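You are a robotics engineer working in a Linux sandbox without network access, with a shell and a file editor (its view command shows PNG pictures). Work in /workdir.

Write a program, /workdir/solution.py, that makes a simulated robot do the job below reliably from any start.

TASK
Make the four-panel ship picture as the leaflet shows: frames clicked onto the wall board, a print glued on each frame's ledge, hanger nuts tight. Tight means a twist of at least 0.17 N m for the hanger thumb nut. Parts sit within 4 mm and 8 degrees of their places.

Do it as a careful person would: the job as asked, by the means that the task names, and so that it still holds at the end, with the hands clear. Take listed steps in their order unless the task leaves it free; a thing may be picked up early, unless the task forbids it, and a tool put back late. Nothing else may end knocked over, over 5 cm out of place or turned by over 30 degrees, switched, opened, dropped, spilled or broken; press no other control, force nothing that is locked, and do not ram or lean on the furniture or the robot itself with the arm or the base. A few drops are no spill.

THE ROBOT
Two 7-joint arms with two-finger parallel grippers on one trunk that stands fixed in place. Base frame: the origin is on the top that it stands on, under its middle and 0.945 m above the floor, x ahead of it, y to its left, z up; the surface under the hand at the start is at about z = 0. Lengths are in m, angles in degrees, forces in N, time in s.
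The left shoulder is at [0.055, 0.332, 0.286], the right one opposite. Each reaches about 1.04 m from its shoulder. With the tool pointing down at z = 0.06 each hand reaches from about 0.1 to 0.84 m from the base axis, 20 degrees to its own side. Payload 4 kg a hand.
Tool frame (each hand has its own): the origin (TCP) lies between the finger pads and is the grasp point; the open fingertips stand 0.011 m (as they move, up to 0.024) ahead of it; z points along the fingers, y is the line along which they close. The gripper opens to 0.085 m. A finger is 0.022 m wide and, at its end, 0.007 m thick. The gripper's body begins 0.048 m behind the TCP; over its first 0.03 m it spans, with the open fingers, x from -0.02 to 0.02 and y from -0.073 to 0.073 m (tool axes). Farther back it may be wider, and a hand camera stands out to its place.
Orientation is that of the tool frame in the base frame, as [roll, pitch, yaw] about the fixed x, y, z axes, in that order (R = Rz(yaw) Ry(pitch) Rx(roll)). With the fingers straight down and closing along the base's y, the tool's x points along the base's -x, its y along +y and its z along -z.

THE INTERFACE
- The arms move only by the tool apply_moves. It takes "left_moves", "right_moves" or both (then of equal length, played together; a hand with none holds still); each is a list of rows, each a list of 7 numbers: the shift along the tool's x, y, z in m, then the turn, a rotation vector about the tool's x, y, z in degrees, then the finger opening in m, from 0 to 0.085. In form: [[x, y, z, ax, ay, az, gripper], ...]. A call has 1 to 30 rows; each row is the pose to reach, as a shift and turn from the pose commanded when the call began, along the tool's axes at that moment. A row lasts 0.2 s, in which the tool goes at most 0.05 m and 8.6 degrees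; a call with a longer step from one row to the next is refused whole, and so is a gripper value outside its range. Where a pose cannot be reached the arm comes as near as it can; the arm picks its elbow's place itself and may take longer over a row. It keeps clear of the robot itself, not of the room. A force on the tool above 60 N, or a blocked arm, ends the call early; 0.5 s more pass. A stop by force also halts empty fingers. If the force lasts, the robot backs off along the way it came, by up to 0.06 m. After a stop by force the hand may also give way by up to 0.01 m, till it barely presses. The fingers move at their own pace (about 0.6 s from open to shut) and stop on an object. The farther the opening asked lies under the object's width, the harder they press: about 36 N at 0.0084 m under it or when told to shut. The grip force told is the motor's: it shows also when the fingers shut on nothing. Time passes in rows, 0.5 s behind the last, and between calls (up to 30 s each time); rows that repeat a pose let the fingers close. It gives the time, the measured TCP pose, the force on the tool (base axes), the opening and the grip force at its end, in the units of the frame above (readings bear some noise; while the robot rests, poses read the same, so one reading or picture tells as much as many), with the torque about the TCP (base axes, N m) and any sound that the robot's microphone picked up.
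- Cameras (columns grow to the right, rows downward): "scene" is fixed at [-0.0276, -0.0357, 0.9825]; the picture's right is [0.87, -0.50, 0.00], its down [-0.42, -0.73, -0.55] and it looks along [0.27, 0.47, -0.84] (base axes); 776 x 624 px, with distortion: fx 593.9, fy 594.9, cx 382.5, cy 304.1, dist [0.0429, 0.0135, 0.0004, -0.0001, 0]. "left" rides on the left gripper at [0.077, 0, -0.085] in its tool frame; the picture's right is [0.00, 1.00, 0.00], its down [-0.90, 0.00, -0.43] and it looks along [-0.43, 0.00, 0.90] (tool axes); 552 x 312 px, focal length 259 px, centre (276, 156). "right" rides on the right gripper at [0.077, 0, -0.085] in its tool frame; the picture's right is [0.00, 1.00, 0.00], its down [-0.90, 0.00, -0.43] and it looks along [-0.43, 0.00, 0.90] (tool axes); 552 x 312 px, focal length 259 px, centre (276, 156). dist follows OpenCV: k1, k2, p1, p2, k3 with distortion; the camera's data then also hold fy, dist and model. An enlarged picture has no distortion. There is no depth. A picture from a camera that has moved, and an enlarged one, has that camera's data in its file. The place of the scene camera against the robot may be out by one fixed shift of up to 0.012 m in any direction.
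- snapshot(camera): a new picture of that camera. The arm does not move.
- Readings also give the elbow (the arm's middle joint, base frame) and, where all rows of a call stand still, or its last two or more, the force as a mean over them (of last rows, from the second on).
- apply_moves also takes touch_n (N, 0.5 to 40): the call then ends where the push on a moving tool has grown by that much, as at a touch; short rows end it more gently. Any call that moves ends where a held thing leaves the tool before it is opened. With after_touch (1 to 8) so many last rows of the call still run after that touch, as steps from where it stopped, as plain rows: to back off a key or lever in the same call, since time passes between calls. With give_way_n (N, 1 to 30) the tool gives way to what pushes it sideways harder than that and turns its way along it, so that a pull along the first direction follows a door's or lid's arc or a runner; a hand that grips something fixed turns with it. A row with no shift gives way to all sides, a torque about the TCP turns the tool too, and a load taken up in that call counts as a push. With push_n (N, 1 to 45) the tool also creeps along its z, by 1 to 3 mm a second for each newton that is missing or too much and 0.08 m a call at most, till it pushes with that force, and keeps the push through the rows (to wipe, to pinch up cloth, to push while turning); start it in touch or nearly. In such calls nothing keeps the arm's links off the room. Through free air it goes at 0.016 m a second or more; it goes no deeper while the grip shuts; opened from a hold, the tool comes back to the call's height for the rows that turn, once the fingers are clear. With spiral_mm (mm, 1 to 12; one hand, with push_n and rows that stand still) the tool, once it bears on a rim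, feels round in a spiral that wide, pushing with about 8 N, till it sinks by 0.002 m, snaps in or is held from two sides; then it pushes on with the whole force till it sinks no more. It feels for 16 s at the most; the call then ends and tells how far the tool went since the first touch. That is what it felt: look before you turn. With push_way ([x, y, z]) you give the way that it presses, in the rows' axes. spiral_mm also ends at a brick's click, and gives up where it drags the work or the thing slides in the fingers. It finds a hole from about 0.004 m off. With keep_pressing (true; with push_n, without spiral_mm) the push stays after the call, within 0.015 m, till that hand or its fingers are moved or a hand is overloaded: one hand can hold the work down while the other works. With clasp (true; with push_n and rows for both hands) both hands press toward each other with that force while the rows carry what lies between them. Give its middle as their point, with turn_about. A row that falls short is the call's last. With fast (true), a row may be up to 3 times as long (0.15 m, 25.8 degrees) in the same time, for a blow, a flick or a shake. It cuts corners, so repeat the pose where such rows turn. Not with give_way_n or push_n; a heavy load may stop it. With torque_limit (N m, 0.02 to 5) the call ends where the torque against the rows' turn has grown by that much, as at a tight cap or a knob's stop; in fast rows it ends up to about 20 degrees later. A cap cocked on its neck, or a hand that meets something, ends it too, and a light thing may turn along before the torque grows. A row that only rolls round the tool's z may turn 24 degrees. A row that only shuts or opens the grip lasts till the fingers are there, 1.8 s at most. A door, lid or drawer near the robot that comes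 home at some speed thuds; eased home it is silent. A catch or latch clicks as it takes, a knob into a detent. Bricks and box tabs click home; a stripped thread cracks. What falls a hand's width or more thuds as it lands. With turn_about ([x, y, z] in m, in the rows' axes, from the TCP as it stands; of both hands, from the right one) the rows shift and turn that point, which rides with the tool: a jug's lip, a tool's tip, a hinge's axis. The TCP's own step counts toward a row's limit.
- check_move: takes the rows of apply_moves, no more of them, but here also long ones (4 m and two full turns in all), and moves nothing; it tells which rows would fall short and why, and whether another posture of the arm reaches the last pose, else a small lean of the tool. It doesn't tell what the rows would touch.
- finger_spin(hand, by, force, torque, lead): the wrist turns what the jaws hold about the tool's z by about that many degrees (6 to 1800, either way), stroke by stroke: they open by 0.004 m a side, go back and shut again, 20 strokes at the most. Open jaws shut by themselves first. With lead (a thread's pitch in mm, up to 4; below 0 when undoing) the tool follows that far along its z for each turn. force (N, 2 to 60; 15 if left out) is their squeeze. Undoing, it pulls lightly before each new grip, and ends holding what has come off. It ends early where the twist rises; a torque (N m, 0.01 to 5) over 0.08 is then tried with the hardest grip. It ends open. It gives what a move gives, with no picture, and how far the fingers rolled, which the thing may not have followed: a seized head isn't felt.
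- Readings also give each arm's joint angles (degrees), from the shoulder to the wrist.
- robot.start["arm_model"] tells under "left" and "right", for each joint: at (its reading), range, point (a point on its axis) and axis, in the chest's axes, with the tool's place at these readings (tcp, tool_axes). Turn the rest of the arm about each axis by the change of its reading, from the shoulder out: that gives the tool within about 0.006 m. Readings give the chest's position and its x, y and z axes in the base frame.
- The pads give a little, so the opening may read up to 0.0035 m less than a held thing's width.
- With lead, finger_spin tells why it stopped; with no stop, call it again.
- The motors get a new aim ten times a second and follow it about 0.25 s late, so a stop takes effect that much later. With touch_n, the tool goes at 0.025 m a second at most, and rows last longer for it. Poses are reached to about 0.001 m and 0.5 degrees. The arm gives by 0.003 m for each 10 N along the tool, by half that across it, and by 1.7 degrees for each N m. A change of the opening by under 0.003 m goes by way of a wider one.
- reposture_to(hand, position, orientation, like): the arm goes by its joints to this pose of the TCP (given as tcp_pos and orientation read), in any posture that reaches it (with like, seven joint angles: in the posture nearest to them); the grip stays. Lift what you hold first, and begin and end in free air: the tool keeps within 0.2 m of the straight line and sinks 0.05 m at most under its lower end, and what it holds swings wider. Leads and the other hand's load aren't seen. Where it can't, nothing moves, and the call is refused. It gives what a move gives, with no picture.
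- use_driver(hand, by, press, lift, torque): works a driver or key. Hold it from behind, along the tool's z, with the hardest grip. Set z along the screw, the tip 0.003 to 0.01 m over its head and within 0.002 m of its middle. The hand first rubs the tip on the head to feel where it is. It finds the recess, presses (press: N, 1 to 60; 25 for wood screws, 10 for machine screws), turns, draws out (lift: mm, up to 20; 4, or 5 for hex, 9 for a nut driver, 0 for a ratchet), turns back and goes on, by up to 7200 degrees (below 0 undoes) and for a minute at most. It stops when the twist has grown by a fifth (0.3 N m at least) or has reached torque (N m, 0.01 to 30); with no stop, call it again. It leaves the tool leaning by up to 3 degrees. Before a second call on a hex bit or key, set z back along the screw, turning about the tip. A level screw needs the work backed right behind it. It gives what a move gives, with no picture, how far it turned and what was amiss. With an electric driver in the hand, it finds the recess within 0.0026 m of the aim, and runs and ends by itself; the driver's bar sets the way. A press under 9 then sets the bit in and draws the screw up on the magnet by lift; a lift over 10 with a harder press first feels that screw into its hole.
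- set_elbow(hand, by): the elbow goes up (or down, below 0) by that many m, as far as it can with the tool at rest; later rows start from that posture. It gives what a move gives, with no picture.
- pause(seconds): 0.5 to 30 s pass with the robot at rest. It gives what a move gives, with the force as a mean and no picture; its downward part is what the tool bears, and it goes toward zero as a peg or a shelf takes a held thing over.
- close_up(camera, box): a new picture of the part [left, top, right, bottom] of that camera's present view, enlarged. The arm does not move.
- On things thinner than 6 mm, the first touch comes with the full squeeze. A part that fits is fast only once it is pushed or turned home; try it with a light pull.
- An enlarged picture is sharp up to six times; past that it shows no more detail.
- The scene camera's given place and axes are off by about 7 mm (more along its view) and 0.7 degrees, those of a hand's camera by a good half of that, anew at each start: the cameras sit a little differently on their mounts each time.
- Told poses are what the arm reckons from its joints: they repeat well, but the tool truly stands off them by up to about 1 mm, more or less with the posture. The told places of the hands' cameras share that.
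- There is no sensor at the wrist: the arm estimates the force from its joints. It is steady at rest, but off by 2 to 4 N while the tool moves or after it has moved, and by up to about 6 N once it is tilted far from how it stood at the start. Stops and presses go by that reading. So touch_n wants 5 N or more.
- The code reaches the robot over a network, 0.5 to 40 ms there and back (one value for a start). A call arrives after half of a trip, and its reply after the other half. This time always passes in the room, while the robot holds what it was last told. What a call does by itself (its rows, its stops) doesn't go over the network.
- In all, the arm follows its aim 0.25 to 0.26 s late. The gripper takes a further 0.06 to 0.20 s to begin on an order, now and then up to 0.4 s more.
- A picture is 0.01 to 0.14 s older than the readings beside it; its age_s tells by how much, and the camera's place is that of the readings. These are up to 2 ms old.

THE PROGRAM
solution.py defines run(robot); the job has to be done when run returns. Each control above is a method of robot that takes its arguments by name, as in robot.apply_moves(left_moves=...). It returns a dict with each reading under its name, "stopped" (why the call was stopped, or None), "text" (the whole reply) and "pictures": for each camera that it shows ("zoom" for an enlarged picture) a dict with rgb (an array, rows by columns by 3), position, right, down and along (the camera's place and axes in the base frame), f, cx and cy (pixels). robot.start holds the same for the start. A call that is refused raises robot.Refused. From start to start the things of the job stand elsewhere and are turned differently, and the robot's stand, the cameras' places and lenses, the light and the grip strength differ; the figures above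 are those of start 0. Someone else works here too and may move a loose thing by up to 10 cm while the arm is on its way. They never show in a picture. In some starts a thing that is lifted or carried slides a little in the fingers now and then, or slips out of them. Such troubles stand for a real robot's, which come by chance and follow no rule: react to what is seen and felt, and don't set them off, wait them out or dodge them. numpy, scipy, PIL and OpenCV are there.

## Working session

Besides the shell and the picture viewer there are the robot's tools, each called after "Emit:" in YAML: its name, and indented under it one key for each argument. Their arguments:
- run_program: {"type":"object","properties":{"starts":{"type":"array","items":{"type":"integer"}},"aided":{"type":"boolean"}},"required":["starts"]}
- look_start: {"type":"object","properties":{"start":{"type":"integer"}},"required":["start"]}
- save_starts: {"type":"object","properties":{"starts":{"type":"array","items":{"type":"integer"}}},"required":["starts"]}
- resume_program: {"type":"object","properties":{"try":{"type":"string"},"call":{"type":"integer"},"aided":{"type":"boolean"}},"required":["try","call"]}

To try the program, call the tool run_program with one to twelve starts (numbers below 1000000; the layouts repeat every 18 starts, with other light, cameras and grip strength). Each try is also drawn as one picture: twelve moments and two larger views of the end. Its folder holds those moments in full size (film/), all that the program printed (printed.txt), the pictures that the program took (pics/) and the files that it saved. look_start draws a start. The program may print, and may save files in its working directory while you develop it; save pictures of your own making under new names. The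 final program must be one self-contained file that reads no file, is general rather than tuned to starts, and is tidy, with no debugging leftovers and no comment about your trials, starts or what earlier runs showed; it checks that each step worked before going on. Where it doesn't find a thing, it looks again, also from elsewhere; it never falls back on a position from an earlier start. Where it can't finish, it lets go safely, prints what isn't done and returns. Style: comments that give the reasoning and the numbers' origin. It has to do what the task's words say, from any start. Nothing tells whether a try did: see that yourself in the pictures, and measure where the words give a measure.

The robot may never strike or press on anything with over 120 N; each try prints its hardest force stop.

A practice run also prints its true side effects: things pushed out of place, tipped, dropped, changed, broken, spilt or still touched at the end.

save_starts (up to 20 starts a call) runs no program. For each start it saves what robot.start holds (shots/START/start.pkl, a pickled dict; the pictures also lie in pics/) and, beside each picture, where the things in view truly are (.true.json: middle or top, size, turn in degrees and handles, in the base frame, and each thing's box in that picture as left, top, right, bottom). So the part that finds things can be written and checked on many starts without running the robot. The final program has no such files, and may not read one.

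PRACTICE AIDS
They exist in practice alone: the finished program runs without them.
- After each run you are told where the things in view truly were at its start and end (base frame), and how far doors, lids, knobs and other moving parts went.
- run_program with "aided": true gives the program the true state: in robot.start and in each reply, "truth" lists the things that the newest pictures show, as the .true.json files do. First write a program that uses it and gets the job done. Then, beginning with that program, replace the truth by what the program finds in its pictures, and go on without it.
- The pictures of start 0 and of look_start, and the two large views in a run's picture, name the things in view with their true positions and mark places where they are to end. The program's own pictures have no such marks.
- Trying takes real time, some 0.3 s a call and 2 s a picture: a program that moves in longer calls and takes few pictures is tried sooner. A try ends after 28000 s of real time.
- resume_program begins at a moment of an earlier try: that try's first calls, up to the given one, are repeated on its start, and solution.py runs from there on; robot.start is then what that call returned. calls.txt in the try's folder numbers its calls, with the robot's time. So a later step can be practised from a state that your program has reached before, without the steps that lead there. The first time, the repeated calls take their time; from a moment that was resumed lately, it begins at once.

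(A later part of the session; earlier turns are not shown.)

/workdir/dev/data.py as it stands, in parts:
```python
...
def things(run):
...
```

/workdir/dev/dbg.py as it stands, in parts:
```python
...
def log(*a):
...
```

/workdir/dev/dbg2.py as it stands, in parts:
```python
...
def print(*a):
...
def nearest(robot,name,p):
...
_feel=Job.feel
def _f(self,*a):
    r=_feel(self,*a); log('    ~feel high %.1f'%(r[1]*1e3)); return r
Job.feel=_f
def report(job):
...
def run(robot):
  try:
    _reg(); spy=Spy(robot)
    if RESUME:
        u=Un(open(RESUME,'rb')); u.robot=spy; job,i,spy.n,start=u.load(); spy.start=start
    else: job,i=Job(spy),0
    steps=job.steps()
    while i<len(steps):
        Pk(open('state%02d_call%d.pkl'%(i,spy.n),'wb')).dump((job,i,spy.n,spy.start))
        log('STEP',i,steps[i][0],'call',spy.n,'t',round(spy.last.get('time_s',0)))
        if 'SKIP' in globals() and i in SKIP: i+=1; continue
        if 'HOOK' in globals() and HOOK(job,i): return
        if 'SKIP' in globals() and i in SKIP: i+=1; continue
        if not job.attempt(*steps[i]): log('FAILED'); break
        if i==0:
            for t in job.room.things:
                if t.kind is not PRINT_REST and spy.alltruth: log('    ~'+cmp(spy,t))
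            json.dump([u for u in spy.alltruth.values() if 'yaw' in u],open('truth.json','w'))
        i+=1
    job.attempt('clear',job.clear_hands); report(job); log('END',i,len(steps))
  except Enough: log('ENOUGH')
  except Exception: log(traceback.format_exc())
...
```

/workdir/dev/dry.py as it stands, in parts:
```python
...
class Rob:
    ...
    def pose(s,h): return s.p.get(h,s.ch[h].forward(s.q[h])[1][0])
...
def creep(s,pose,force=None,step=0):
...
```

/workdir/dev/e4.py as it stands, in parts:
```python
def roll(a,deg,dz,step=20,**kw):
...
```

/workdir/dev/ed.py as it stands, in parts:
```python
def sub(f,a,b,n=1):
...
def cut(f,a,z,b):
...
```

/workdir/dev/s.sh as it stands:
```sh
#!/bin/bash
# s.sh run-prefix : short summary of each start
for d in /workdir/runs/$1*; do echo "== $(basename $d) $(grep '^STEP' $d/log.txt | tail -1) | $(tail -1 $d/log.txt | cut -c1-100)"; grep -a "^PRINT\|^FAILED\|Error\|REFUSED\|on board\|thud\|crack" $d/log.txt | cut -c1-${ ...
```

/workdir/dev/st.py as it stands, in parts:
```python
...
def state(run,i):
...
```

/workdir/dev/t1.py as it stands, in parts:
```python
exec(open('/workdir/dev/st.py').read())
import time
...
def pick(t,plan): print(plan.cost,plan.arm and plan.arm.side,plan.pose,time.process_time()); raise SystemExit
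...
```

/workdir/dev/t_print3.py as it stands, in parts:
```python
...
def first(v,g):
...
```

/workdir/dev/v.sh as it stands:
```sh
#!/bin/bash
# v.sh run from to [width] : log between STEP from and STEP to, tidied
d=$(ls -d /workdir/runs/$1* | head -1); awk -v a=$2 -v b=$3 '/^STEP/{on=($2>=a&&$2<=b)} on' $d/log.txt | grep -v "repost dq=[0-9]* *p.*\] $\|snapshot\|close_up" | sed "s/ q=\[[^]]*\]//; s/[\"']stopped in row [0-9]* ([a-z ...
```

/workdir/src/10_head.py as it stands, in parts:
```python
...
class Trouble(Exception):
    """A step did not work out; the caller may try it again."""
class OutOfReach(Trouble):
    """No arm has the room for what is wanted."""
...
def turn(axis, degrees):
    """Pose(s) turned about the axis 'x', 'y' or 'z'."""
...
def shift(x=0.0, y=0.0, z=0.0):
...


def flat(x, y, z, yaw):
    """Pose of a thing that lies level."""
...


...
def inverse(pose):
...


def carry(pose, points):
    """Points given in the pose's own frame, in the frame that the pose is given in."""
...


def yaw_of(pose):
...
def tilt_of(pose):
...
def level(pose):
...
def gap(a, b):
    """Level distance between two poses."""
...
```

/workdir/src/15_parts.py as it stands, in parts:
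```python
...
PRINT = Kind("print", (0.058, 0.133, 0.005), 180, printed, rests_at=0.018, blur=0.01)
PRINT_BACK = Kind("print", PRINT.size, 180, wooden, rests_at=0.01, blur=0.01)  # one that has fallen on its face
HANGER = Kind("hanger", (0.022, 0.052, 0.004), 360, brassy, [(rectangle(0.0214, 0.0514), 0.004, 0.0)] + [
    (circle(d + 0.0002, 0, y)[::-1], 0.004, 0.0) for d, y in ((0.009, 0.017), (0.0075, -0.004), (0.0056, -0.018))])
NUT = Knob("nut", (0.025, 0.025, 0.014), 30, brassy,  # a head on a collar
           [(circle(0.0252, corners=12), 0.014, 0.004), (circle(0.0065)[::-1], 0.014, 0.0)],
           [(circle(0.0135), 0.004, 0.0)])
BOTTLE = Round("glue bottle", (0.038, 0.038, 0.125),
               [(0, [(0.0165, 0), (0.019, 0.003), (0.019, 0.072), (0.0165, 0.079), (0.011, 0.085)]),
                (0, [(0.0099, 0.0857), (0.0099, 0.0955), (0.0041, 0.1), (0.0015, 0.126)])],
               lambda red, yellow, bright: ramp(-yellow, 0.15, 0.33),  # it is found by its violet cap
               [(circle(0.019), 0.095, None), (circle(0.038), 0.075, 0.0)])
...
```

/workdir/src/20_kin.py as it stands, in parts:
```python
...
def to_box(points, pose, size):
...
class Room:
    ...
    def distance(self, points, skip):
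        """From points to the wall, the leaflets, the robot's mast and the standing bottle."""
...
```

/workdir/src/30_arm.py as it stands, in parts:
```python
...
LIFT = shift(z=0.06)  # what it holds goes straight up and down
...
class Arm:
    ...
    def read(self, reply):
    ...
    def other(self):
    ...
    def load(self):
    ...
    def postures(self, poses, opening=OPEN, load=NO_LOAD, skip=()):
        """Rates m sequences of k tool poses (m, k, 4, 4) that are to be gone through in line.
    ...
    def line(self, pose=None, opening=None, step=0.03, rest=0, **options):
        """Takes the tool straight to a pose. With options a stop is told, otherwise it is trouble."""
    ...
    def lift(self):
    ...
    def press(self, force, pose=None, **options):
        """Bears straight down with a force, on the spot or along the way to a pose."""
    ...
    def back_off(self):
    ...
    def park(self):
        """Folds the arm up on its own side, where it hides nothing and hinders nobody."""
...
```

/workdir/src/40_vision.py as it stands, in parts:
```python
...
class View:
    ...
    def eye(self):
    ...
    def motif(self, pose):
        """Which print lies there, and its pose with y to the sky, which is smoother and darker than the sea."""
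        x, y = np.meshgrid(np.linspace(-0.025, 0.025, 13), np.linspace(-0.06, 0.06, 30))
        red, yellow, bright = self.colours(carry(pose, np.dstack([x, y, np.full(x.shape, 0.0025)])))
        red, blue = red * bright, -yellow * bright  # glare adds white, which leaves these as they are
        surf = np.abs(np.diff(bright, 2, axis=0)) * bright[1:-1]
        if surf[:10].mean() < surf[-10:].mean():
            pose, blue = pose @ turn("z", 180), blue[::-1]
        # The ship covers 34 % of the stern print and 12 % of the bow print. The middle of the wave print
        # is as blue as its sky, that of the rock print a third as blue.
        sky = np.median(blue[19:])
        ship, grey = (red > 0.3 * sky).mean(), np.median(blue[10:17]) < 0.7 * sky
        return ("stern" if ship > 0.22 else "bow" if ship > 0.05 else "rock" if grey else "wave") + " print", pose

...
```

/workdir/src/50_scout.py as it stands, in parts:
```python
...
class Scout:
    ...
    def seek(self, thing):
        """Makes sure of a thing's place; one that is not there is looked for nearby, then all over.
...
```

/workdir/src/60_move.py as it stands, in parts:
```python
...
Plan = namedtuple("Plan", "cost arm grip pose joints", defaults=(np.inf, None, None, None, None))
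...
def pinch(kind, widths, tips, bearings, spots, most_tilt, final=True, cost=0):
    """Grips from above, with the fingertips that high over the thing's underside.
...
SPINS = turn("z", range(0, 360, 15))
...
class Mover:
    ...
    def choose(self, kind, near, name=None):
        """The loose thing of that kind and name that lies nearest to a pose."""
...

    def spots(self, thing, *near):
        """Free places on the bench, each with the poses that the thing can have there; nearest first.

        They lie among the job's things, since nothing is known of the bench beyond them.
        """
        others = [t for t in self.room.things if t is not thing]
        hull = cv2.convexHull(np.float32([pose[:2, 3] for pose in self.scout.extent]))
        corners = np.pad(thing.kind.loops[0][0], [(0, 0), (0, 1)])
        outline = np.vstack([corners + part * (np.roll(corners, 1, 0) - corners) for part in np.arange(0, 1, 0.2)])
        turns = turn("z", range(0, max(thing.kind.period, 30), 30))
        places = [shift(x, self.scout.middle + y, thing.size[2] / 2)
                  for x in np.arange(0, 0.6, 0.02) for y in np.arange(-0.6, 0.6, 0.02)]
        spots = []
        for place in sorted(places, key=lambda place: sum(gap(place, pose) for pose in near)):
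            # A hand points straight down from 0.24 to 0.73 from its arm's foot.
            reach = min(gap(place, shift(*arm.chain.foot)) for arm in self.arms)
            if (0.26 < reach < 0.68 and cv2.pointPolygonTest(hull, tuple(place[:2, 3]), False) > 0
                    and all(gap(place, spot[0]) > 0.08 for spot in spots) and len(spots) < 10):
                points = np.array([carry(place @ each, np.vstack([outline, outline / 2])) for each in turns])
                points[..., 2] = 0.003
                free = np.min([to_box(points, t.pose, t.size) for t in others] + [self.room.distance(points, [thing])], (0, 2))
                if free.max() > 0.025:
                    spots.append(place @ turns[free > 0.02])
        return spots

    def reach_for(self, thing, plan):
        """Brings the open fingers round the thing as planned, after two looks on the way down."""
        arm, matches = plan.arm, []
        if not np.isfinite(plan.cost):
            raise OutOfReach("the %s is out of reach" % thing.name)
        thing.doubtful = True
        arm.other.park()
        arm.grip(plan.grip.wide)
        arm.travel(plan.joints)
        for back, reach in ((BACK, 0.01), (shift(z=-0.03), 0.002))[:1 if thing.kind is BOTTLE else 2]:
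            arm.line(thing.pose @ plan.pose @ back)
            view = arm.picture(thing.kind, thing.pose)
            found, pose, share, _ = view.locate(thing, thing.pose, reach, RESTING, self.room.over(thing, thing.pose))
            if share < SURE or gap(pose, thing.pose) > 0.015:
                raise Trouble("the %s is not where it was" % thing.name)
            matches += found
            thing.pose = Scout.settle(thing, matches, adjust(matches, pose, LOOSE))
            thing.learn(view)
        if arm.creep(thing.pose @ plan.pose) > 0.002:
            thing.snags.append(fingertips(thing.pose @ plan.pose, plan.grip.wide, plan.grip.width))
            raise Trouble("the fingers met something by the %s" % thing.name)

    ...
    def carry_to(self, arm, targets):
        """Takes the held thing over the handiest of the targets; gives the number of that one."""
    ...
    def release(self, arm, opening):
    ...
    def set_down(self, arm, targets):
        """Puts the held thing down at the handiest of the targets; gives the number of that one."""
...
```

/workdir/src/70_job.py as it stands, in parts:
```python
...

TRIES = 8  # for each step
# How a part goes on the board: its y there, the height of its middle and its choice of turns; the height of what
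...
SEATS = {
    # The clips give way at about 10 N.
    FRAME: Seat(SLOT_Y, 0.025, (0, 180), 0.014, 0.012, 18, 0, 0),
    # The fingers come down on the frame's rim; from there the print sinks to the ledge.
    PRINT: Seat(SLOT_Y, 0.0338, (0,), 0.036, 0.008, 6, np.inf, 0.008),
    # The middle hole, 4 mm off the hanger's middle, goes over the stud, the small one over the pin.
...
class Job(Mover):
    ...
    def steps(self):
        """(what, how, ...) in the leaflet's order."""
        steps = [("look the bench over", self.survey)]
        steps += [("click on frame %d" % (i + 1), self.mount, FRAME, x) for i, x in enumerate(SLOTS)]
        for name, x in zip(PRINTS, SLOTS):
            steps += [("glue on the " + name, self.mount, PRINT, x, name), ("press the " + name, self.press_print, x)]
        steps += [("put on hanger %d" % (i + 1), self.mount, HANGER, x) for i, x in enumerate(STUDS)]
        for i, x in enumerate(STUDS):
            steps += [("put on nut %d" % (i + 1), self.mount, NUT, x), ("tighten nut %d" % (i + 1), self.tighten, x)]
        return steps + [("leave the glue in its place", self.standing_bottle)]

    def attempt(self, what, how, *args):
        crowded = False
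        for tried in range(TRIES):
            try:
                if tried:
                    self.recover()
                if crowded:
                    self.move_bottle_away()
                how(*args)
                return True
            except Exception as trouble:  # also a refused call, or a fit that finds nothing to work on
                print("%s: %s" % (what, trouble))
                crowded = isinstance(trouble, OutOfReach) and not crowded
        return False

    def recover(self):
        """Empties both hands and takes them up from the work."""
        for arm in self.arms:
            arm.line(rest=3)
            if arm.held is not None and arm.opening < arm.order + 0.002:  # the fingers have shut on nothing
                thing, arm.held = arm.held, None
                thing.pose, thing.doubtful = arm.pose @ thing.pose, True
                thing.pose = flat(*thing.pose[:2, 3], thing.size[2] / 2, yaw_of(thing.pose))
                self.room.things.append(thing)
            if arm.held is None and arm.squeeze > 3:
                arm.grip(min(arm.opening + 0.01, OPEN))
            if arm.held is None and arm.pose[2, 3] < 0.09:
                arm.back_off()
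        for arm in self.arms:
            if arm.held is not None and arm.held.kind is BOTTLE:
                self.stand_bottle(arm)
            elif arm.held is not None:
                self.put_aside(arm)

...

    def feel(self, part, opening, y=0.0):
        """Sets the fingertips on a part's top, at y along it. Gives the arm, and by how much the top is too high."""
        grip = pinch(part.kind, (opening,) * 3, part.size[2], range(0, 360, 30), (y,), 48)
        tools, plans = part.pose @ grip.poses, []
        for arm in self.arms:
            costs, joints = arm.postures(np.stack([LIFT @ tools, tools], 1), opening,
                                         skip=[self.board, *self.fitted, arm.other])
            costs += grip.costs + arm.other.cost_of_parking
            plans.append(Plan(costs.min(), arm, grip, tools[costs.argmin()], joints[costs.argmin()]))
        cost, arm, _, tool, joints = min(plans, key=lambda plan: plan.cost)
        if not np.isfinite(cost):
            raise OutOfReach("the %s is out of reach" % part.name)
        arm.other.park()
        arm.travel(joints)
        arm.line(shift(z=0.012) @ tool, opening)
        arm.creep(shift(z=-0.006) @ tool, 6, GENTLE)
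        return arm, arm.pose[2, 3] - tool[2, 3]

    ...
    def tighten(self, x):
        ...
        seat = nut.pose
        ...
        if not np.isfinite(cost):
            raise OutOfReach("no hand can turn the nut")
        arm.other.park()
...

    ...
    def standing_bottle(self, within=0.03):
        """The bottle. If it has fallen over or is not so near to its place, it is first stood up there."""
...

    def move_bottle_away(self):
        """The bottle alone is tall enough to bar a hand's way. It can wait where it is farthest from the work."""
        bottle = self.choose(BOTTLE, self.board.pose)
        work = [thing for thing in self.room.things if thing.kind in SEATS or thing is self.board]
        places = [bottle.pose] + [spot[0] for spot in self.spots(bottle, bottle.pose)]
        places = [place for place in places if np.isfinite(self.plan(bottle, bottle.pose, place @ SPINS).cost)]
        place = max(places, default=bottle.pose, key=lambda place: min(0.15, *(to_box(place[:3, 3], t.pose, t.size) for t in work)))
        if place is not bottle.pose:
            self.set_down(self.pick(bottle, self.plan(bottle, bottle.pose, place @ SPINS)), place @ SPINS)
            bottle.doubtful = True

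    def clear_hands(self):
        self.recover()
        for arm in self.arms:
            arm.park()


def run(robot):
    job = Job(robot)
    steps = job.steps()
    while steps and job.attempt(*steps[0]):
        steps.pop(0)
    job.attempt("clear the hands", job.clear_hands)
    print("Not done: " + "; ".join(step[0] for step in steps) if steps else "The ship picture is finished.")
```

```bash
cd /workdir; cat > /tmp/a.py <<'E'
import pickle,glob,json
for r in ('204','208','205','199','212'):
    last=None
    for f in sorted(glob.glob('runs/042_start%s/k*_v.pkl'%r)):
        k=pickle.load(open(f,'rb'))
        for u in k['truth'] or []:
            if u['name']=='hanger rest':
                s=(u['centre'],u['yaw'])
                if s!=last: print(r,f[-11:],s); last=s
E
python /tmp/a.py; grep -a "~on board" runs/042_start210/log.txt; cat src/10_head.py; cat dev/ed.py dev/mk.sh
```

```text
204 k0006_v.pkl ([0.243, 0.71, 0.005], 11.0)
208 k0007_v.pkl ([0.297, 0.67, 0.005], 13.0)
205 k0006_v.pkl ([0.32, 0.732, 0.005], 0.0)
199 k0004_v.pkl ([0.32, 0.682, 0.005], 0.0)
212 k0004_v.pkl ([0.275, 0.442, 0.005], -1.0)
    ~on board: [('rock', -133, -18, 36, 0, 3), ('bow', -44, -18, 34, 0, 0), ('stern', 45, -17, 34, 1, 0), ('wave', 134, -17, 34, 0, 0), ('wall', 119, 95, 16, 2, 0), ('wall', -120, 92, 16, 1, 0), ('box', -133, -19, 25, -180, 0), ('box', 45, -18, 25, 0, 0), ('box', -44, -18, 25, 0, 0), ('box', 134, -17, 25, 0, 0), ('thumb', 119, 91, 25, -35, 0), ('thumb', -121, 89, 25, -36, 0)]
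"""Builds the four-panel ship picture: frames, glue, prints, hangers, nuts.

Lengths are in m, angles in degrees, forces in N. A pose is a 4 x 4 matrix in the base frame.
"""
import itertools
from collections import Counter, namedtuple
from functools import cached_property

import cv2
import numpy as np
from scipy import ndimage
from scipy.optimize import least_squares
from scipy.spatial.transform import Rotation

UP = np.array([0.0, 0.0, 1.0])


class Trouble(Exception):
    """A step did not work out; the caller may try it again."""


class OutOfReach(Trouble):
    """No arm has the room for what is wanted."""


# ---------------------------------------------------------------- poses

def turn(axis, degrees):
    """Pose(s) turned about the axis 'x', 'y' or 'z'."""
    angle = np.radians(np.asarray(degrees, float))
    i, j = {"x": (1, 2), "y": (2, 0), "z": (0, 1)}[axis]
    pose = np.tile(np.eye(4), angle.shape + (1, 1))
    pose[..., i, i] = pose[..., j, j] = np.cos(angle)
    pose[..., j, i] = np.sin(angle)
    pose[..., i, j] = -np.sin(angle)
    return pose


def shift(x=0.0, y=0.0, z=0.0):
    pose = np.eye(4)
    pose[:3, 3] = x, y, z
    return pose


def flat(x, y, z, yaw):
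    """Pose of a thing that lies level."""
    return shift(x, y, z) @ turn("z", yaw)


def pose_of(position, rotation):
    pose = shift(*position)
    pose[:3, :3] = rotation
    return pose


def inverse(pose):
    return np.linalg.inv(pose)


def carry(pose, points):
    """Points given in the pose's own frame, in the frame that the pose is given in."""
    return np.asarray(points, float) @ pose[:3, :3].T + pose[:3, 3]


def yaw_of(pose):
    return np.degrees(np.arctan2(pose[1, 0], pose[0, 0]))


def tilt_of(pose):
    return np.degrees(np.arccos(min(pose[2, 2], 1.0)))


def level(pose):
    return flat(*pose[:3, 3], yaw_of(pose))


def wrap(degrees, period=360.0):
    return (degrees + period / 2) % period - period / 2


def rotvec_of(pose):
    return Rotation.from_matrix(pose[:3, :3]).as_rotvec(degrees=True)


def norm(vectors):
    return np.linalg.norm(vectors, axis=-1)


def gap(a, b):
    """Level distance between two poses."""
    return norm(a[:2, 3] - b[:2, 3])


# Tool pointing straight down, closing along y, its camera on the -x side.
DOWN = turn("y", 180)
def sub(f,a,b,n=1):
    import glob
    f=glob.glob('/workdir/src/%s*.py'%f)[0] if f.isdigit() else f
    s=open(f).read(); assert a in s,(f,a); open(f,'w').write(s.replace(a,b,n))
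def cut(f,a,z,b):
    "replace from a up to (not including) z"
    import glob
    f=glob.glob('/workdir/src/%s*.py'%f)[0] if f.isdigit() else f
    s=open(f).read(); i=s.index(a); j=s.index(z,i+len(a)) if z else len(s); open(f,'w').write(s[:i]+b+s[j:])
#!/bin/bash
# mk.sh [experiment.py] : program + debugging + experiment -> solution.py
cd /workdir; cat src/[0-9]*.py dev/dbg.py dev/dbg2.py "$@" > solution.py; python3 -c "import ast;ast.parse(open('solution.py').read())"
```

```bash
cd /workdir; cp -r src src_bak_042; cat > /tmp/e.py <<'E'
exec(open('dev/ed.py').read())
sub('10','''    """No arm has the room for what is wanted."""
''','''    """No arm has the room to work on a thing."""

    def __init__(self, thing):
        super().__init__("the %s is out of reach" % thing.name)
        self.thing = thing
''')
sub('60','raise OutOfReach("the %s is out of reach" % thing.name)','raise OutOfReach(thing)',2)
sub('70','raise OutOfReach("the %s is out of reach" % part.name)','raise OutOfReach(part)')
sub('70','raise OutOfReach("no hand can turn the nut")','raise OutOfReach(nut)')
cut('60','    def spots(self','        turns = turn("z", range(0, max(','''    def room_round(self, thing, poses):
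        """How far the thing would be from each of the others (rows) at poses on the bench (columns)."""
        corners = np.pad(thing.kind.loops[0][0], [(0, 0), (0, 1)])
        outline = np.vstack([corners + part * (np.roll(corners, 1, 0) - corners) for part in np.arange(0, 1, 0.125)])
        points = np.array([carry(pose, np.vstack([outline, outline / 2])) for pose in poses])
        points[..., 2] = 0.003
        others = [to_box(points, t.pose, t.size) for t in self.room.things if t is not thing]
        return np.min(others + [self.room.distance(points, [thing])], 2)

    def spots(self, thing, *near):
        """Free places on the bench, each with the poses that the thing can have there; nearest first.

        They lie among the job's things, since nothing is known of the bench beyond them.
        """
        hull = cv2.convexHull(np.float32([pose[:2, 3] for pose in self.scout.extent]))
''')
cut('60','                points = np.array([carry(place @ each','                if free.max() > 0.025:','''                free = self.room_round(thing, place @ turns).min(0)
''')
sub('70','TRIES = 8  #','TRIES = 10  #')
sub('70','''        return steps + [("leave the glue in its place", self.standing_bottle)]
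''','''        return steps
''')
cut('70','    def attempt(self','            if arm.held is None and arm.squeeze > 3:','''    def attempt(self, what, how, *args):
        barred = None
        for tried in range(TRIES):
            try:
                if tried:
                    self.recover()
                if barred is not None and not self.move_bottle_away():
                    self.draw_out(barred)
                how(*args)
                return True
            except Exception as trouble:  # also a refused call, or a fit that finds nothing to work on
                print("%s: %s" % (what, trouble))
                barred = trouble.thing if isinstance(trouble, OutOfReach) else None
        return False

    def recover(self):
        """Empties both hands and takes them up from the work."""
        for arm in self.arms:
            arm.line(rest=3)
            # Fingers that have lost their load shut on nothing or, down at the work, maybe on a stud.
            low = arm.pose[2, 3] < 0.09
            if arm.held is not None and arm.opening < max(arm.order + 0.002, low * (arm.hold.width - 0.004)):
                thing, arm.held = arm.held, None
                thing.pose, thing.doubtful = arm.pose @ thing.pose, True
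                thing.pose = flat(*thing.pose[:2, 3], thing.size[2] / 2, yaw_of(thing.pose))
                self.room.things.append(thing)
''')
sub('70','''            if arm.held is None and arm.pose[2, 3] < 0.09:
''','''            if arm.held is None and low:
''')
cut('70','    def feel(self','            costs += grip.costs + arm.other.cost_of_parking\n            plans.append(Plan(costs.min(), arm, grip, tools[','''    def draw_out(self, part):
        """Fingertips set on a part that is hemmed in draw it to where a hand has the room to take it."""
        if part in self.fitted or part.kind not in (PRINT, PRINT_BACK, HANGER, NUT) or tilt_of(part.pose) > 55:
            raise Trouble("no room can be made for the %s" % part.name)
        lies = flat(*part.pose[:2, 3], part.size[2] / 2, yaw_of(part.pose))
        for length, bearing in itertools.product((0.03, 0.06, 0.09, 0.12), range(0, 360, 30)):
            ways = np.array([shift(*far * (lies @ turn("z", bearing))[:2, 0]) for far in np.linspace(0, length, 9)])
            free, end = self.room_round(part, ways @ lies), ways[-1] @ lies
            # It may rub along what it touches now, but is to run into nothing else, and to stay on the bench.
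            if ((free > np.minimum(free[:, :1], 0.006) - 0.003).all() and free[:, -1].min() > 0.015 and end[0, 3] > 0.02
                    and np.isfinite(self.plan(part, end, [end], False).cost)):
                arm, _ = self.feel(part, 0.01, way=ways[-1])
                part.pose, part.doubtful = end, True
                arm.press(6, rest=3)
                arm.press(6, ways[-1] @ arm.aim)
                return arm.lift()
        raise Trouble("the %s is hemmed in all round" % part.name)

    def feel(self, part, opening, y=0.0, way=np.eye(4)):
        """Sets the fingertips on a part's top, at y along it, with room to go on that way.

        Gives the arm, and by how much the top is too high.
        """
        grip = pinch(part.kind, (opening,) * 3, part.size[2], range(0, 360, 30), (y,), 48)
        tools, plans = level(part.pose) @ grip.poses, []
        for arm in self.arms:
            costs, joints = arm.postures(np.stack([LIFT @ tools, tools, way @ tools], 1), opening,
                                         skip=[part, self.board, *self.fitted, arm.other])
''')
cut('70','    def move_bottle_away(self)',None,'''    def move_bottle_away(self):
        """The bottle alone is tall enough to bar a hand's way. Tells whether it could go farther from the work."""
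        bottle = self.choose(BOTTLE, self.board.pose)
        work = [thing for thing in self.room.things if thing.kind in SEATS or thing is self.board]

        def aloofness(place):
            return min(0.15, *(to_box(place[:3, 3], thing.pose, thing.size) for thing in work))

        for place in sorted((spot[0] for spot in self.spots(bottle, bottle.pose)), key=lambda p: -aloofness(p)):
            plan = self.plan(bottle, bottle.pose, place @ SPINS)
            if np.isfinite(plan.cost) and aloofness(place) > aloofness(bottle.pose) + 0.02:
                self.set_down(self.pick(bottle, plan), place @ SPINS)
                bottle.doubtful = True
                return True
        return False

    def return_bottle(self):
        self.recover()
        if BOTTLE in self.origins:
            self.standing_bottle()

    def clear_hands(self):
        self.recover()
        for arm in self.arms:
            arm.park()


def run(robot):
    job = Job(robot)
    undone = list(itertools.dropwhile(lambda step: job.attempt(*step), job.steps()))
    tidying = [("leave the glue in its place", job.return_bottle), ("clear the hands", job.clear_hands)]
    undone += [step for step in tidying if not job.attempt(*step)]
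    print("Not done: " + "; ".join(step[0] for step in undone) if undone else "The ship picture is finished.")
''')
sub('dev/dbg2.py',"    job.attempt('clear',job.clear_hands)","    job.attempt('return',job.return_bottle); job.attempt('clear',job.clear_hands)")
sub('dev/dbg2.py','''def _f(self,*a):
    r=_feel(self,*a)''','''def _f(self,*a,**k):
    r=_feel(self,*a,**k)''')
E
python /tmp/e.py && cat > /tmp/t.py <<'E'
exec(open('/workdir/dev/st.py').read())
import time
job=state('042_start202',11)
p=[t for t in job.room.things if t.name=='wave print'][0]
k=pickle.load(open('/workdir/runs/042_start202/k0472_v.pkl','rb'))
u=[u for u in k['truth'] if u['name']=='wave print'][0]; print(u)
p.pose=flat(*u['centre'],u['yaw'])@turn('y',15)
print(p.pose)
if p.pose[2,0]*p.pose[1,0]<0: p.pose=flat(*u['centre'],u['yaw'])@turn('y',-15)
for t in job.room.things:
    if gap(t.pose,p.pose)<.2: print(t.name,t.pose[:3,3],yaw_of(t.pose))
print(job.plan(p,p.pose,[flat(.2,.8,.0025,0)],False).cost)
class Stop(Exception): pass
def feel(self,part,op,y=0,way=None): print('way',way[:3,3]); raise Stop
Job.feel=feel
for rm in (0,1):
    if rm: job.room.things=[t for t in job.room.things if t.kind is not BOTTLE]
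    t0=time.time()
    try: job.draw_out(p)
    except (Stop,Trouble) as e: print(repr(e),time.time()-t0)
E
OMP_NUM_THREADS=1 python /tmp/t.py
```

```text
{'name': 'wave print', 'centre': [0.222, 0.218, 0.01], 'size': [0.058, 0.133, 0.005], 'yaw': -96.0, 'tilt': 15, 'foot_top_z': [0.0, 0.02]}
[[-0.101  0.995 -0.027  0.222]
 [-0.961 -0.105 -0.257  0.218]
 [-0.259  0.     0.966  0.01 ]
 [ 0.     0.     0.     1.   ]]
nut [0.236 0.255 0.007] 6.827721324060997
print rest [0.233 0.141 0.004] -87.71865346385094
print rest [0.236 0.049 0.004] -87.09364889438346
print rest [0.396 0.148 0.004] -87.6743424351414
frame [0.252 0.368 0.025] -89.63210158237146
wave print [0.222 0.218 0.01 ] -96.00000000000001
glue bottle [0.346 0.244 0.062] -78.15301006880718
38.85770625871328
way [-0.119  0.013  0.   ]
Stop() 0.20842862129211426
way [-0.119  0.013  0.   ]
Stop() 0.19466423988342285
```

```bash
cd /workdir; cat > /tmp/e.py <<'E'
exec(open('dev/ed.py').read())
sub('70','''                arm, _ = self.feel(part, 0.01, way=ways[-1])
''','''                try:
                    arm, _ = self.feel(part, 0.01, way=ways[-1])
                except OutOfReach:
                    continue
''')
E
python /tmp/e.py; echo "RESUME='/workdir/runs/042_start202/state11_call449.pkl'
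def HOOK(job,i):
    if i==13: job.attempt('return',job.return_bottle); report(job); return True" > dev/x43.py; dev/mk.sh dev/x43.py; sed -n 447,451p runs/042_start202/calls.txt
```

```text
447 927.6 s apply_moves
448 929.3 s apply_moves
449 930.5 s apply_moves
450 933.2 s reposture_to
451 933.2 s close_up
```

Emit:
resume_program:
  try: "042_start202"
  call: 449
  aided: true

```text
start 202: the program ran to its end; ended at 1022 s after 49 calls; force stops 0; side effects: none; picture: runs/043_start202/film.png
truly, at the start (base frame, m): wall board middle [0.268, 0.5, 0.015], turned -90.0 degrees; rock print middle [0.395, 0.146, 0.021], turned -87.0 degrees; bow print middle [0.232, 0.139, 0.021], turned -87.0 degrees; stern print middle [0.399, 0.057, 0.021], turned -87.0 degrees; wave print middle [0.236, 0.049, 0.021], turned -87.0 degrees; brass wall hanger middle [0.107, 0.683, 0.002], turned 120.0 degrees; brass wall hanger middle [0.1, 0.978, 0.002], turned -106.0 degrees; small box frame middle [0.058, 0.783, 0.011], turned -86.0 degrees; small box frame middle [0.149, 0.884, 0.011], turned -91.0 degrees; small box frame middle [0.416, 0.806, 0.011], turned 85.0 degrees; small box frame middle [0.372, 0.947, 0.011], turned -113.0 degrees; hanger thumb nut middle [0.05, 0.476, 0.007], turned -96.0 degrees; hanger thumb nut middle [0.234, 0.254, 0.007], turned -53.0 degrees; ship picture leaflet middle [0.491, 0.495, 0.133], turned -90.0 degrees; print rest middle [0.315, 0.098, 0.009], turned -87.0 degrees; small glue bottle middle [0.346, 0.243, 0.063], turned -98.0 degrees
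truly, at the end (base frame, m): wall board middle [0.269, 0.501, 0.015], turned -90.0 degrees; rock print middle [0.251, 0.635, 0.034], turned -90.0 degrees; bow print middle [0.251, 0.546, 0.034], turned -90.0 degrees; stern print middle [0.251, 0.457, 0.034], turned -90.0 degrees; wave print middle [0.251, 0.368, 0.034], turned -90.0 degrees; brass wall hanger middle [0.107, 0.683, 0.002], turned 120.0 degrees; brass wall hanger middle [0.1, 0.978, 0.002], turned -106.0 degrees; small box frame middle [0.251, 0.546, 0.025], turned -90.0 degrees; small box frame middle [0.251, 0.457, 0.025], turned -90.0 degrees; small box frame middle [0.251, 0.635, 0.025], turned 90.0 degrees; small box frame middle [0.251, 0.368, 0.025], turned 90.0 degrees; hanger thumb nut middle [0.05, 0.476, 0.007], turned -96.0 degrees; hanger thumb nut middle [0.234, 0.254, 0.007], turned -53.0 degrees; small glue bottle middle [0.345, 0.243, 0.063], turned -107.0 degrees; ship picture leaflet middle [0.491, 0.495, 0.133], turned -90.0 degrees; print rest middle [0.315, 0.098, 0.009], turned -87.0 degrees
truly, parts that move: second turn button turns from 0 (shut) to 110 (open) degrees: 0 at the start, 0 to 0 on the way, 0 at the end; sixth turn button turns from 0 (shut) to 110 (open) degrees: 0 at the start, 0 to 0 on the way, 0 at the end; fourth turn button turns from 0 (shut) to 110 (open) degrees: 0 at the start, 0 to 0 on the way, 0 at the end; first turn button turns from 0 (shut) to 110 (open) degrees: 0 at the start, 0 to 0 on the way, 0 at the end; fifth turn button turns from 0 (shut) to 110 (open) degrees: 0 at the start, 0 to 0 on the way, 0 at the end; third turn button turns from 0 (shut) to 110 (open) degrees: 0 at the start, 0 to 0 on the way, 0 at the end
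```

```bash
cd /workdir; grep -a "#46[0-9]" runs/042_start202/log.txt | cut -c1-90; sed -n 462,469p runs/042_start202/calls.txt; cat > dev/x43.py <<'E'
RESUME='/workdir/runs/042_start202/state11_call449.pkl'
def HOOK(job,i):
    if i==11:
        r=job.arms[0].robot.pause(seconds=.5)
        for a in job.arms: a.read(r); a.aim=a.pose
        job.arms[0].order=.054
        p=[t for t in job.room.things if t.name=='wave print'][0]; p.pose=flat(.241,.204,.0025,yaw_of(p.pose)); p.doubtful=True
    if i==13: job.attempt('return',job.return_bottle); report(job); return True
E
dev/mk.sh dev/x43.py
```

```text
  #460 l t=950 apply_ 2r[0.3, 0.5, 49.9, -0.0, -0.0, -0.0, 70.0]  p=[242.8, 49.5, 61.5] f=
  #461 close_up left
  #462 l t=953 apply_ 8r[0.2, -0.1, 30.0, -0.0, 0.0, -0.0, 70.0] {'touch_n': 6} p=[236.9, 
  #463 l t=954 apply_ 1r[-0.0, 0.0, 0.0, -0.0, 0.0, -0.0, 54.0]  p=[237.0, 49.0, 32.0] f=[
  #464 l t=955 apply_ 3r[-12.5, 0.0, -58.7, -0.0, 0.0, -0.0, 54.0]  p=[237.3, 49.0, 92.3] 
  #465 l t=958 repost dq=0  p=[241.9, 204.4, 172.2] f=[-0.5, -1.5, 0.0] w=54.1 gf=0.0 tz=0
  #466 l t=959 apply_ 4r[0.0, 0.0, 0.0, 0.0, -0.0, -0.0, 54.0]  p=[241.8, 204.4, 172.2] f=
  #467 r t=961 apply_ 4r[0.0, 0.0, 0.0, 0.0, 0.0, -0.0, 70.0]  p=[155.3, -590.3, 368.5] f=
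  #468 l t=965 repost dq=1  p=[270.4, 449.5, 264.8] f=[0.6, -0.7, -0.2] w=54.1 gf=0.0 tz=0
  #469 close_up left
462 952.6 s apply_moves
463 953.5 s apply_moves
464 954.7 s apply_moves
465 958.0 s reposture_to
466 959.4 s apply_moves
467 960.7 s apply_moves
468 964.6 s reposture_to
469 964.6 s close_up
```

Emit:
resume_program:
  try: "042_start202"
  call: 467
  aided: true

```text
start 202: the program ran to its end; ended at 1303 s after 167 calls; force stops 0; side effects: none; picture: runs/044_start202/film.png
truly, at the start (base frame, m): wall board middle [0.268, 0.5, 0.015], turned -90.0 degrees; rock print middle [0.395, 0.146, 0.021], turned -87.0 degrees; bow print middle [0.232, 0.139, 0.021], turned -87.0 degrees; stern print middle [0.399, 0.057, 0.021], turned -87.0 degrees; wave print middle [0.236, 0.049, 0.021], turned -87.0 degrees; brass wall hanger middle [0.107, 0.683, 0.002], turned 120.0 degrees; brass wall hanger middle [0.1, 0.978, 0.002], turned -106.0 degrees; small box frame middle [0.058, 0.783, 0.011], turned -86.0 degrees; small box frame middle [0.149, 0.884, 0.011], turned -91.0 degrees; small box frame middle [0.416, 0.806, 0.011], turned 85.0 degrees; small box frame middle [0.372, 0.947, 0.011], turned -113.0 degrees; hanger thumb nut middle [0.05, 0.476, 0.007], turned -96.0 degrees; hanger thumb nut middle [0.234, 0.254, 0.007], turned -53.0 degrees; ship picture leaflet middle [0.491, 0.495, 0.133], turned -90.0 degrees; print rest middle [0.315, 0.098, 0.009], turned -87.0 degrees; small glue bottle middle [0.346, 0.243, 0.063], turned -98.0 degrees
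truly, at the end (base frame, m): wall board middle [0.269, 0.501, 0.015], turned -90.0 degrees; rock print middle [0.251, 0.635, 0.034], turned -90.0 degrees; bow print middle [0.251, 0.546, 0.034], turned -90.0 degrees; stern print middle [0.251, 0.457, 0.034], turned -90.0 degrees; wave print middle [0.251, 0.368, 0.035], turned -90.0 degrees; brass wall hanger middle [0.107, 0.683, 0.002], turned 120.0 degrees; brass wall hanger middle [0.1, 0.978, 0.002], turned -106.0 degrees; small box frame middle [0.251, 0.546, 0.025], turned -90.0 degrees; small box frame middle [0.251, 0.457, 0.025], turned -90.0 degrees; small box frame middle [0.251, 0.635, 0.025], turned 90.0 degrees; small box frame middle [0.251, 0.368, 0.025], turned 90.0 degrees; hanger thumb nut middle [0.05, 0.476, 0.007], turned -96.0 degrees; hanger thumb nut middle [0.234, 0.254, 0.007], turned -53.0 degrees; small glue bottle middle [0.345, 0.244, 0.063], turned -75.0 degrees; ship picture leaflet middle [0.491, 0.495, 0.133], turned -90.0 degrees; print rest middle [0.315, 0.098, 0.009], turned -87.0 degrees
truly, parts that move: third turn button turns from 0 (shut) to 110 (open) degrees: 0 at the start, 0 to 0 on the way, 0 at the end; fourth turn button turns from 0 (shut) to 110 (open) degrees: 0 at the start, 0 to 0 on the way, 0 at the end; fifth turn button turns from 0 (shut) to 110 (open) degrees: 0 at the start, 0 to 0 on the way, 0 at the end; sixth turn button turns from 0 (shut) to 110 (open) degrees: 0 at the start, 0 to 0 on the way, 0 at the end; second turn button turns from 0 (shut) to 110 (open) degrees: 0 at the start, 0 to 0 on the way, 0 at the end
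```

```bash
cd /workdir; dev/v.sh 044 11 13 200 | grep -av "^  File\|^    how\|~~~\|^Traceback\|^    raise\|^    self\|^    arm =\|^    plan =" | head -70; dev/s.sh 044 300
```

```text
STEP 11 glue on the wave print call 449 t 961
  #450 l t=962 pause  {'seconds': 0.5} p=[241.5,204.1,172.3] f=[1.5,-1.3,-0.7] w=58.0 gf=9.2 tz=0.03 
    ~<genexpr> board n=627 share=0.30/0.19 d=[1.1,-0.2,0.0] r=[0,0,-0.0] | vs truth [0.1,-0.2,-8.0] yaw 0.4 tilt 0/0
    ~<genexpr> board n=582 share=0.33/0.21 d=[2.3,-1.4,0.0] r=[0,0,-0.8] | vs truth [-1.0,-1.4,-8.0] yaw -0.4 tilt 0/0
    ~seek board [0.269,0.502,0.007]
    ~inspect board from [269,502,7] False | vs truth [0.3,0.9,-8.0] yaw 0.4 tilt 0/0
    ~inspect board from [270,509,7] False | vs truth [1.0,8.5,-8.0] yaw -1.9 tilt 0/0
    ~inspect board from [270,505,7] False | vs truth [1.0,4.3,-8.0] yaw -0.3 tilt 0/0
PRINT (lost board)
PRINT glue on the wave print: the wall board is not to be seen
  #492 l t=1046 4r[0,0,0,0,0,0,54.0]  p=[169.9,-2.0,397.8] f=[1.0,-1.2,-1.9] w=58.0 gf=9.0 tz=-0.1 
  #493 l t=1048 1r[0,0,0,0,0,0,68.0]  p=[169.9,-1.9,397.7] f=[1.0,-1.2,-1.6] w=68.4 gf=0.1 tz=-0.04 ['heard: thud,thud']
  #494 r t=1049 4r[0,0,0,0,0,0,70.0]  p=[155.4,-590.3,368.3] f=[0.4,0.7,0.8] w=70.5 gf=0.2 tz=-0.14 
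    ~<genexpr> board n=636 share=0.85/0.59 d=[0.5,-0.4,0.0] r=[0,0,-0.0] | vs truth [-0.1,0.4,-8.0] yaw 0.3 tilt 0/0
    ~<genexpr> board n=672 share=0.83/0.57 d=[0.5,-0.4,0.0] r=[0,0,-0.0] | vs truth [-0.1,0.5,-8.0] yaw 0.3 tilt 0/0
    ~seek board [0.269,0.502,0.007]
    ~inspect board from [269,502,7] True | vs truth [0.4,0.1,-8.0] yaw 0.3 tilt 0/0
    ~seek wave print [0.241,0.204,0.002]
    ~inspect wave print from [241,204,2] False | vs truth [72.0,221.0,-10.5] yaw -87.1 tilt 0/9
    ~inspect wave print from [170,-20,20] True | vs truth [0.2,-0.7,-0.2] yaw 0.5 tilt 9/9
    ~pick glue bottle at [0.346,0.244,0.062] left cost 8 tilt 60 final True
  #507 l t=1073 1r[0,0,0,0,0,0,70.0]  p=[170.1,-70.5,118.3] f=[0.8,0.5,0.7] w=70.5 gf=0.0 tz=0.06 
  #509 l t=1076 1r[0.1,0.3,0,0,0,0,70.0]  p=[323.7,178.4,100.5] f=[-0.9,2.0,1.0] w=70.5 gf=0.1 tz=0.02 
    ~reach_for glue bottle n=248 share=0.70/0.52 d=[1.5,-0.2,-0.2] r=[0.4,0.2,0.0] | vs truth [0,-0.1,-0.7] yaw -0.2 tilt 0/0
  #511 l t=1081 20r[-0.9,-0.8,78.4,-0.6,0,0.3,70.0] T6 p=[344.3,243.7,59.8] f=[-0.3,1.1,0.5] w=70.5 gf=0.0 tz=0.07 
  #512 l t=1082 1r[0,0,0,0,0,0,32.5]  p=[344.6,243.2,59.9] f=[0.3,2.7,1.8] w=37.7 gf=13.4 tz=0.2 
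  #513 l t=1083 2r[52.0,0,-30.0,0,0,0,32.5]  p=[344.3,243.0,120.3] f=[0.9,1.6,-1.6] w=37.7 gf=13.4 tz=0.23 
  #517 r t=1092 1r[0,0,0,0,0,0,60.0]  p=[155.4,-590.3,368.2] f=[-0.1,0.1,0.4] w=60.3 gf=0.0 tz=0.05 
  #519 r t=1096 3r[-0.3,0.6,79.6,0.3,0,0,60.0]  p=[379.2,-150.9,249.1] f=[-2.9,1.8,1.4] w=60.3 gf=0.2 tz=-0.55 
  #520 r t=1100 13r[0,0,50.0,0,0,0,60.0] T8 p=[379.7,-101.5,249.5] f=[-1.5,1.5,0.5] w=60.3 gf=0.1 tz=-0.17 
  #521 r t=1101 1r[0,0,0,0,0,0,32.5]  p=[379.8,-101.8,249.2] f=[-2.1,1.0,0.8] w=38.0 gf=15.3 tz=-0.25 
  #522 r t=1102 1r[0,0,0,0,0,0,30.1]  p=[379.8,-101.7,249.5] f=[-1.9,0.8,0.4] w=38.0 gf=23.7 tz=-0.29 
  #523 l t=1104 1r[0,0,0,0,0,0,70.0]  p=[380.4,-52.7,249.8] f=[1.0,-2.3,-1.4] w=70.7 gf=0.1 tz=-0.26 
  #524 l t=1105 5r[0,0,-130.0,0,0,0,70.0]  p=[380.1,12.3,363.2] f=[0.9,-1.8,-1.6] w=70.7 gf=0.0 tz=-0.1 
    ~board_from board n=349 share=0.91/0.68 d=[-0.4,-0.3,0.0] r=[0,0,-0.0] | vs truth [0.0,0.5,-8.0] yaw 0.2 tilt 0/0
  #530 r t=1124 2r[10.6,-31.2,44.0,0,0,0,30.1]  p=[220.5,359.1,159.3] f=[-0.1,0.3,1.8] w=38.0 gf=23.4 tz=-0.22 
  #531 r t=1128 20r[0,0,29.0,0,0,0,30.1] T5 p=[220.2,364.6,142.0] f=[0.0,1.0,2.2] w=38.0 gf=23.6 tz=-0.06 [TOUCH
  #532 r t=1129 1r[-0.6,0.1,-12.0,0,-0.1,0,30.1]  p=[221.0,361.0,153.4] f=[-1.0,1.5,0.4] w=38.0 gf=23.9 tz=0.06 
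  #533 r t=1130 2r[0,45.0,0,0,0,0,30.1]  p=[265.2,361.5,153.4] f=[-0.5,0.6,0.5] w=38.0 gf=24.1 tz=-0.16 
  #534 r t=1133 14r[0,0,21.0,0,0,0,30.1] T5 p=[266.3,364.4,142.0] f=[-0.7,1.5,1.0] w=38.0 gf=24.2 tz=-0.13 [TOUCH
  #535 r t=1134 1r[-0.2,-1.0,-12.0,-0.1,-0.1,0,30.1]  p=[265.4,361.0,152.4] f=[-0.1,0.9,1.5] w=38.0 gf=24.0 tz=-0.11 
  #536 r t=1136 2r[0,45.0,0,0,0,0,30.1]  p=[309.4,360.4,152.6] f=[-0.3,1.3,0.2] w=38.0 gf=24.3 tz=-0.22 
  #537 r t=1138 15r[0,0,21.0,0,0,0,30.1] T5 p=[309.4,364.8,142.3] f=[-0.3,1.4,2.7] w=38.0 gf=24.0 tz=-0.1 [TOUCH
  #538 r t=1139 1r[-0.6,0.9,-12.0,0.1,0.3,0.1,30.1]  p=[309.8,359.7,152.3] f=[0.3,1.1,0.7] w=38.0 gf=23.8 tz=-0.06 
  #539 r t=1141 4r[-51.2,-90.0,-13.7,0,0,0,30.1]  p=[221.2,306.6,153.4] f=[0.6,1.5,0.6] w=38.0 gf=24.1 tz=-0.18 
  #540 r t=1144 14r[0,0,21.0,0,0,0,30.1] T5 p=[220.7,310.2,141.8] f=[0.5,1.7,0.8] w=38.0 gf=23.6 tz=0.09 [TOUCH
  #541 r t=1144 1r[0.9,-0.2,-12.0,-0.2,-0.3,0,30.1]  p=[220.4,306.5,152.6] f=[0.1,1.1,-0.1] w=38.0 gf=23.8 tz=-0.18 
  #542 r t=1145 2r[0,45.0,0,0,0,0,30.1]  p=[265.8,307.7,153.3] f=[-0.5,0.4,0.4] w=38.0 gf=24.0 tz=-0.12 
  #543 r t=1148 15r[0,0,21.0,0,0,0,30.1] T5 p=[265.5,311.3,141.9] f=[-0.1,1.0,2.1] w=38.0 gf=24.2 tz=-0.03 [TOUCH
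  #544 r t=1149 1r[-0.1,0,-12.0,0.1,0,0.1,30.1]  p=[265.7,307.4,152.6] f=[0.3,0.8,-0.4] w=38.0 gf=23.9 tz=-0.04 
  #545 r t=1150 2r[0,45.0,0,0,0,0,30.1]  p=[310.1,307.9,153.7] f=[-1.2,0.4,1.1] w=38.0 gf=23.9 tz=-0.17 
  #546 r t=1153 15r[0,0,21.0,0,0,0,30.1] T5 p=[310.4,311.5,142.0] f=[0.2,1.3,1.3] w=38.0 gf=23.9 tz=0.03 [TOUCH
  #547 r t=1154 1r[-0.2,0.1,-12.0,0.1,0,0.1,30.1]  p=[310.2,307.4,152.6] f=[-0.1,1.1,0.1] w=38.0 gf=24.0 tz=0.06 
  #548 r t=1154 2r[15.5,-22.5,-44.4,0,0,0,30.1]  p=[287.7,310.8,199.9] f=[0.1,1.1,-0.3] w=38.0 gf=24.0 tz=0.0 
  #552 l t=1162 1r[0,0,0,0,0,0,70.0]  p=[155.6,589.9,368.1] f=[2.1,-0.7,-0.5] w=70.7 gf=0.2 tz=-0.01 
  #554 l t=1170 3r[-0.3,0.3,79.8,-0.2,-0.1,0,70.0]  p=[379.9,88.9,380.5] f=[0.9,-1.1,-2.7] w=70.7 gf=0.2 tz=-0.12 
  #555 l t=1174 13r[0,0,50.0,0,0,0,70.0] T8 p=[380.1,47.1,351.7] f=[1.5,-0.8,-0.6] w=70.7 gf=0.1 tz=-0.17 
  #556 l t=1175 1r[0,0,0,0,0,0,32.5]  p=[381.0,48.2,351.5] f=[0.9,-0.4,-2.1] w=37.7 gf=14.6 tz=-0.31 
  #557 l t=1176 1r[0,0,0,0,0,0,29.9]  p=[381.0,48.2,351.5] f=[1.2,-1.0,-1.5] w=37.7 gf=23.7 tz=-0.17 
  #558 r t=1178 1r[0,0,0,0,0,0,60.0]  p=[379.8,3.5,371.7] f=[-1.4,2.0,0.8] w=60.1 gf=0.0 tz=-0.03 
  #559 r t=1179 5r[0,0,-130.0,0,0,0,60.0]  p=[380.4,-114.6,426.7] f=[-1.8,2.3,0.3] w=60.1 gf=0.1 tz=-0.63 
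  #563 l t=1196 20r[-69.1,0.3,40.0,0,0,0,29.9] T6 p=[346.0,243.2,59.9] f=[0.2,1.9,3.3] w=37.7 gf=23.7 tz=0.22 [TOUCH
  #564 l t=1197 1r[0,0,0,0,0,0,70.0]  p=[346.0,243.2,59.9] f=[0.6,2.4,2.7] w=70.5 gf=0.1 tz=0.3 
  #565 l t=1198 3r[0,0,-80.0,0,0,0,70.0]  p=[361.3,175.5,100.0] f=[-2.4,2.4,3.2] w=70.5 gf=0.0 tz=-0.14 
    ~seek glue bottle [0.346,0.244,0.062]
    ~inspect glue bottle from [346,244,62] True | vs truth [1.0,-1.1,-0.5] yaw -0.2 tilt 0/0
    ~<genexpr> board n=789 share=0.87/0.58 d=[0,-0.2,0.0] r=[0,0,-0.1] | vs truth [0.2,0.1,-8.0] yaw 0.2 tilt 0/0
    ~<genexpr> board n=777 share=0.85/0.57 d=[0.3,-0.1,0.0] r=[0,0,-0.1] | vs truth [0.2,-0.2,-8.0] yaw 0.2 tilt 0/0
  #571 l t=1216 1r[0,0,0,0,0,0,70.0]  p=[294.8,456.3,264.3] f=[1.4,-0.6,0.9] w=70.5 gf=0.1 tz=-0.12 
    ~board_by_mark frame n=232 share=0.71/0.54 d=[0,-0.6,-1.0] r=[0,0.3,0.3] | vs truth [0.1,-0.4,-1.0] yaw 0.5 tilt 0/0
== 044_start202 STEP 13 put on hanger 1 call 613 t 1300 |     ~on board: [('rock', -134, -18, 34, 0, 0), ('bow', -45, -18, 34, 0, 0), ('stern', 44, -18, 34, 0
PRINT (lost board)
PRINT glue on the wave print: the wall board is not to be seen
  #493 l t=1048 apply_ 1r[0.0, 0.0, 0.0, -0.0, 0.0, -0.0, 68.0]  p=[169.9, -1.9, 397.7] f=[1.0, -1.2, -1.6] w=68.4 gf=0.1 tz=-0.04 q=[68, -6, 2, 97, -6, 75, 25] ['heard: thud, thud']
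    ~on board: [('rock', -134, -18, 34, 0, 0), ('bow', -45, -18, 34, 0, 0), ('stern', 44, -18, 34, 0, 0), ('wave', 133, -18, 35, 0, 1), ('box', -45, -18, 25, 0, 0), ('box', 44, -18, 25, 0, 0), ('box', -134, -18, 25, -180, 0), ('box', 133, -18, 25, -180, 0)]
```

```bash
cd /workdir; cat > dev/x43.py <<'E'
RESUME='/workdir/runs/042_start202/state11_call449.pkl'
def HOOK(job,i):
    def tru(t):
        rb=job.arms[0].robot; rb.snapshot(camera='scene'); u=nearest(rb,t.name,t.pose); log('    ~TRUE',u and (u['name'],u['centre'],u['yaw'],u['tilt']))
    p=[t for t in job.room.things if t.name=='wave print'][0]
    h=[t for t in job.room.things if t.kind is HANGER][0]
    for t,at in((p,flat(.222,.218,.03,-96)),(p,flat(.14,.58,.05,0)),(p,flat(.25,.695,.05,90)),(h,flat(.155,.56,.012,0)),(h,flat(.36,.62,.05,60))):
        try:
            log('    ~EXPERIMENT',t.name,at[:3,3])
            job.scout.seek(t); at=np.array([at,at@turn('z',180)])
            arm=job.pick(t,job.plan(t,t.pose,shift(z=.03)@at,False)); k=job.carry_to(arm,shift(z=.03)@at)
            arm.creep(at[k]@inverse(t.pose)); job.release(arm,arm.hold.wide+.01); arm.back_off(); t.pose=flat(*t.pose[:2,3],.003,yaw_of(t.pose)); t.doubtful=True
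            job.scout.seek(t); tru(t); log('    ~plan',job.plan(t,t.pose,[flat(.2,.85,.0025,0)],False).cost)
            job.draw_out(t); log('    ~expected',t.pose[:3,3]); job.scout.seek(t); tru(t); log('    ~plan',job.plan(t,t.pose,[flat(.2,.85,.0025,0)],False).cost)
        except Exception:
            log(traceback.format_exc()); job.recover()
    return True
E
dev/mk.sh dev/x43.py
```

```text
(no output)
```

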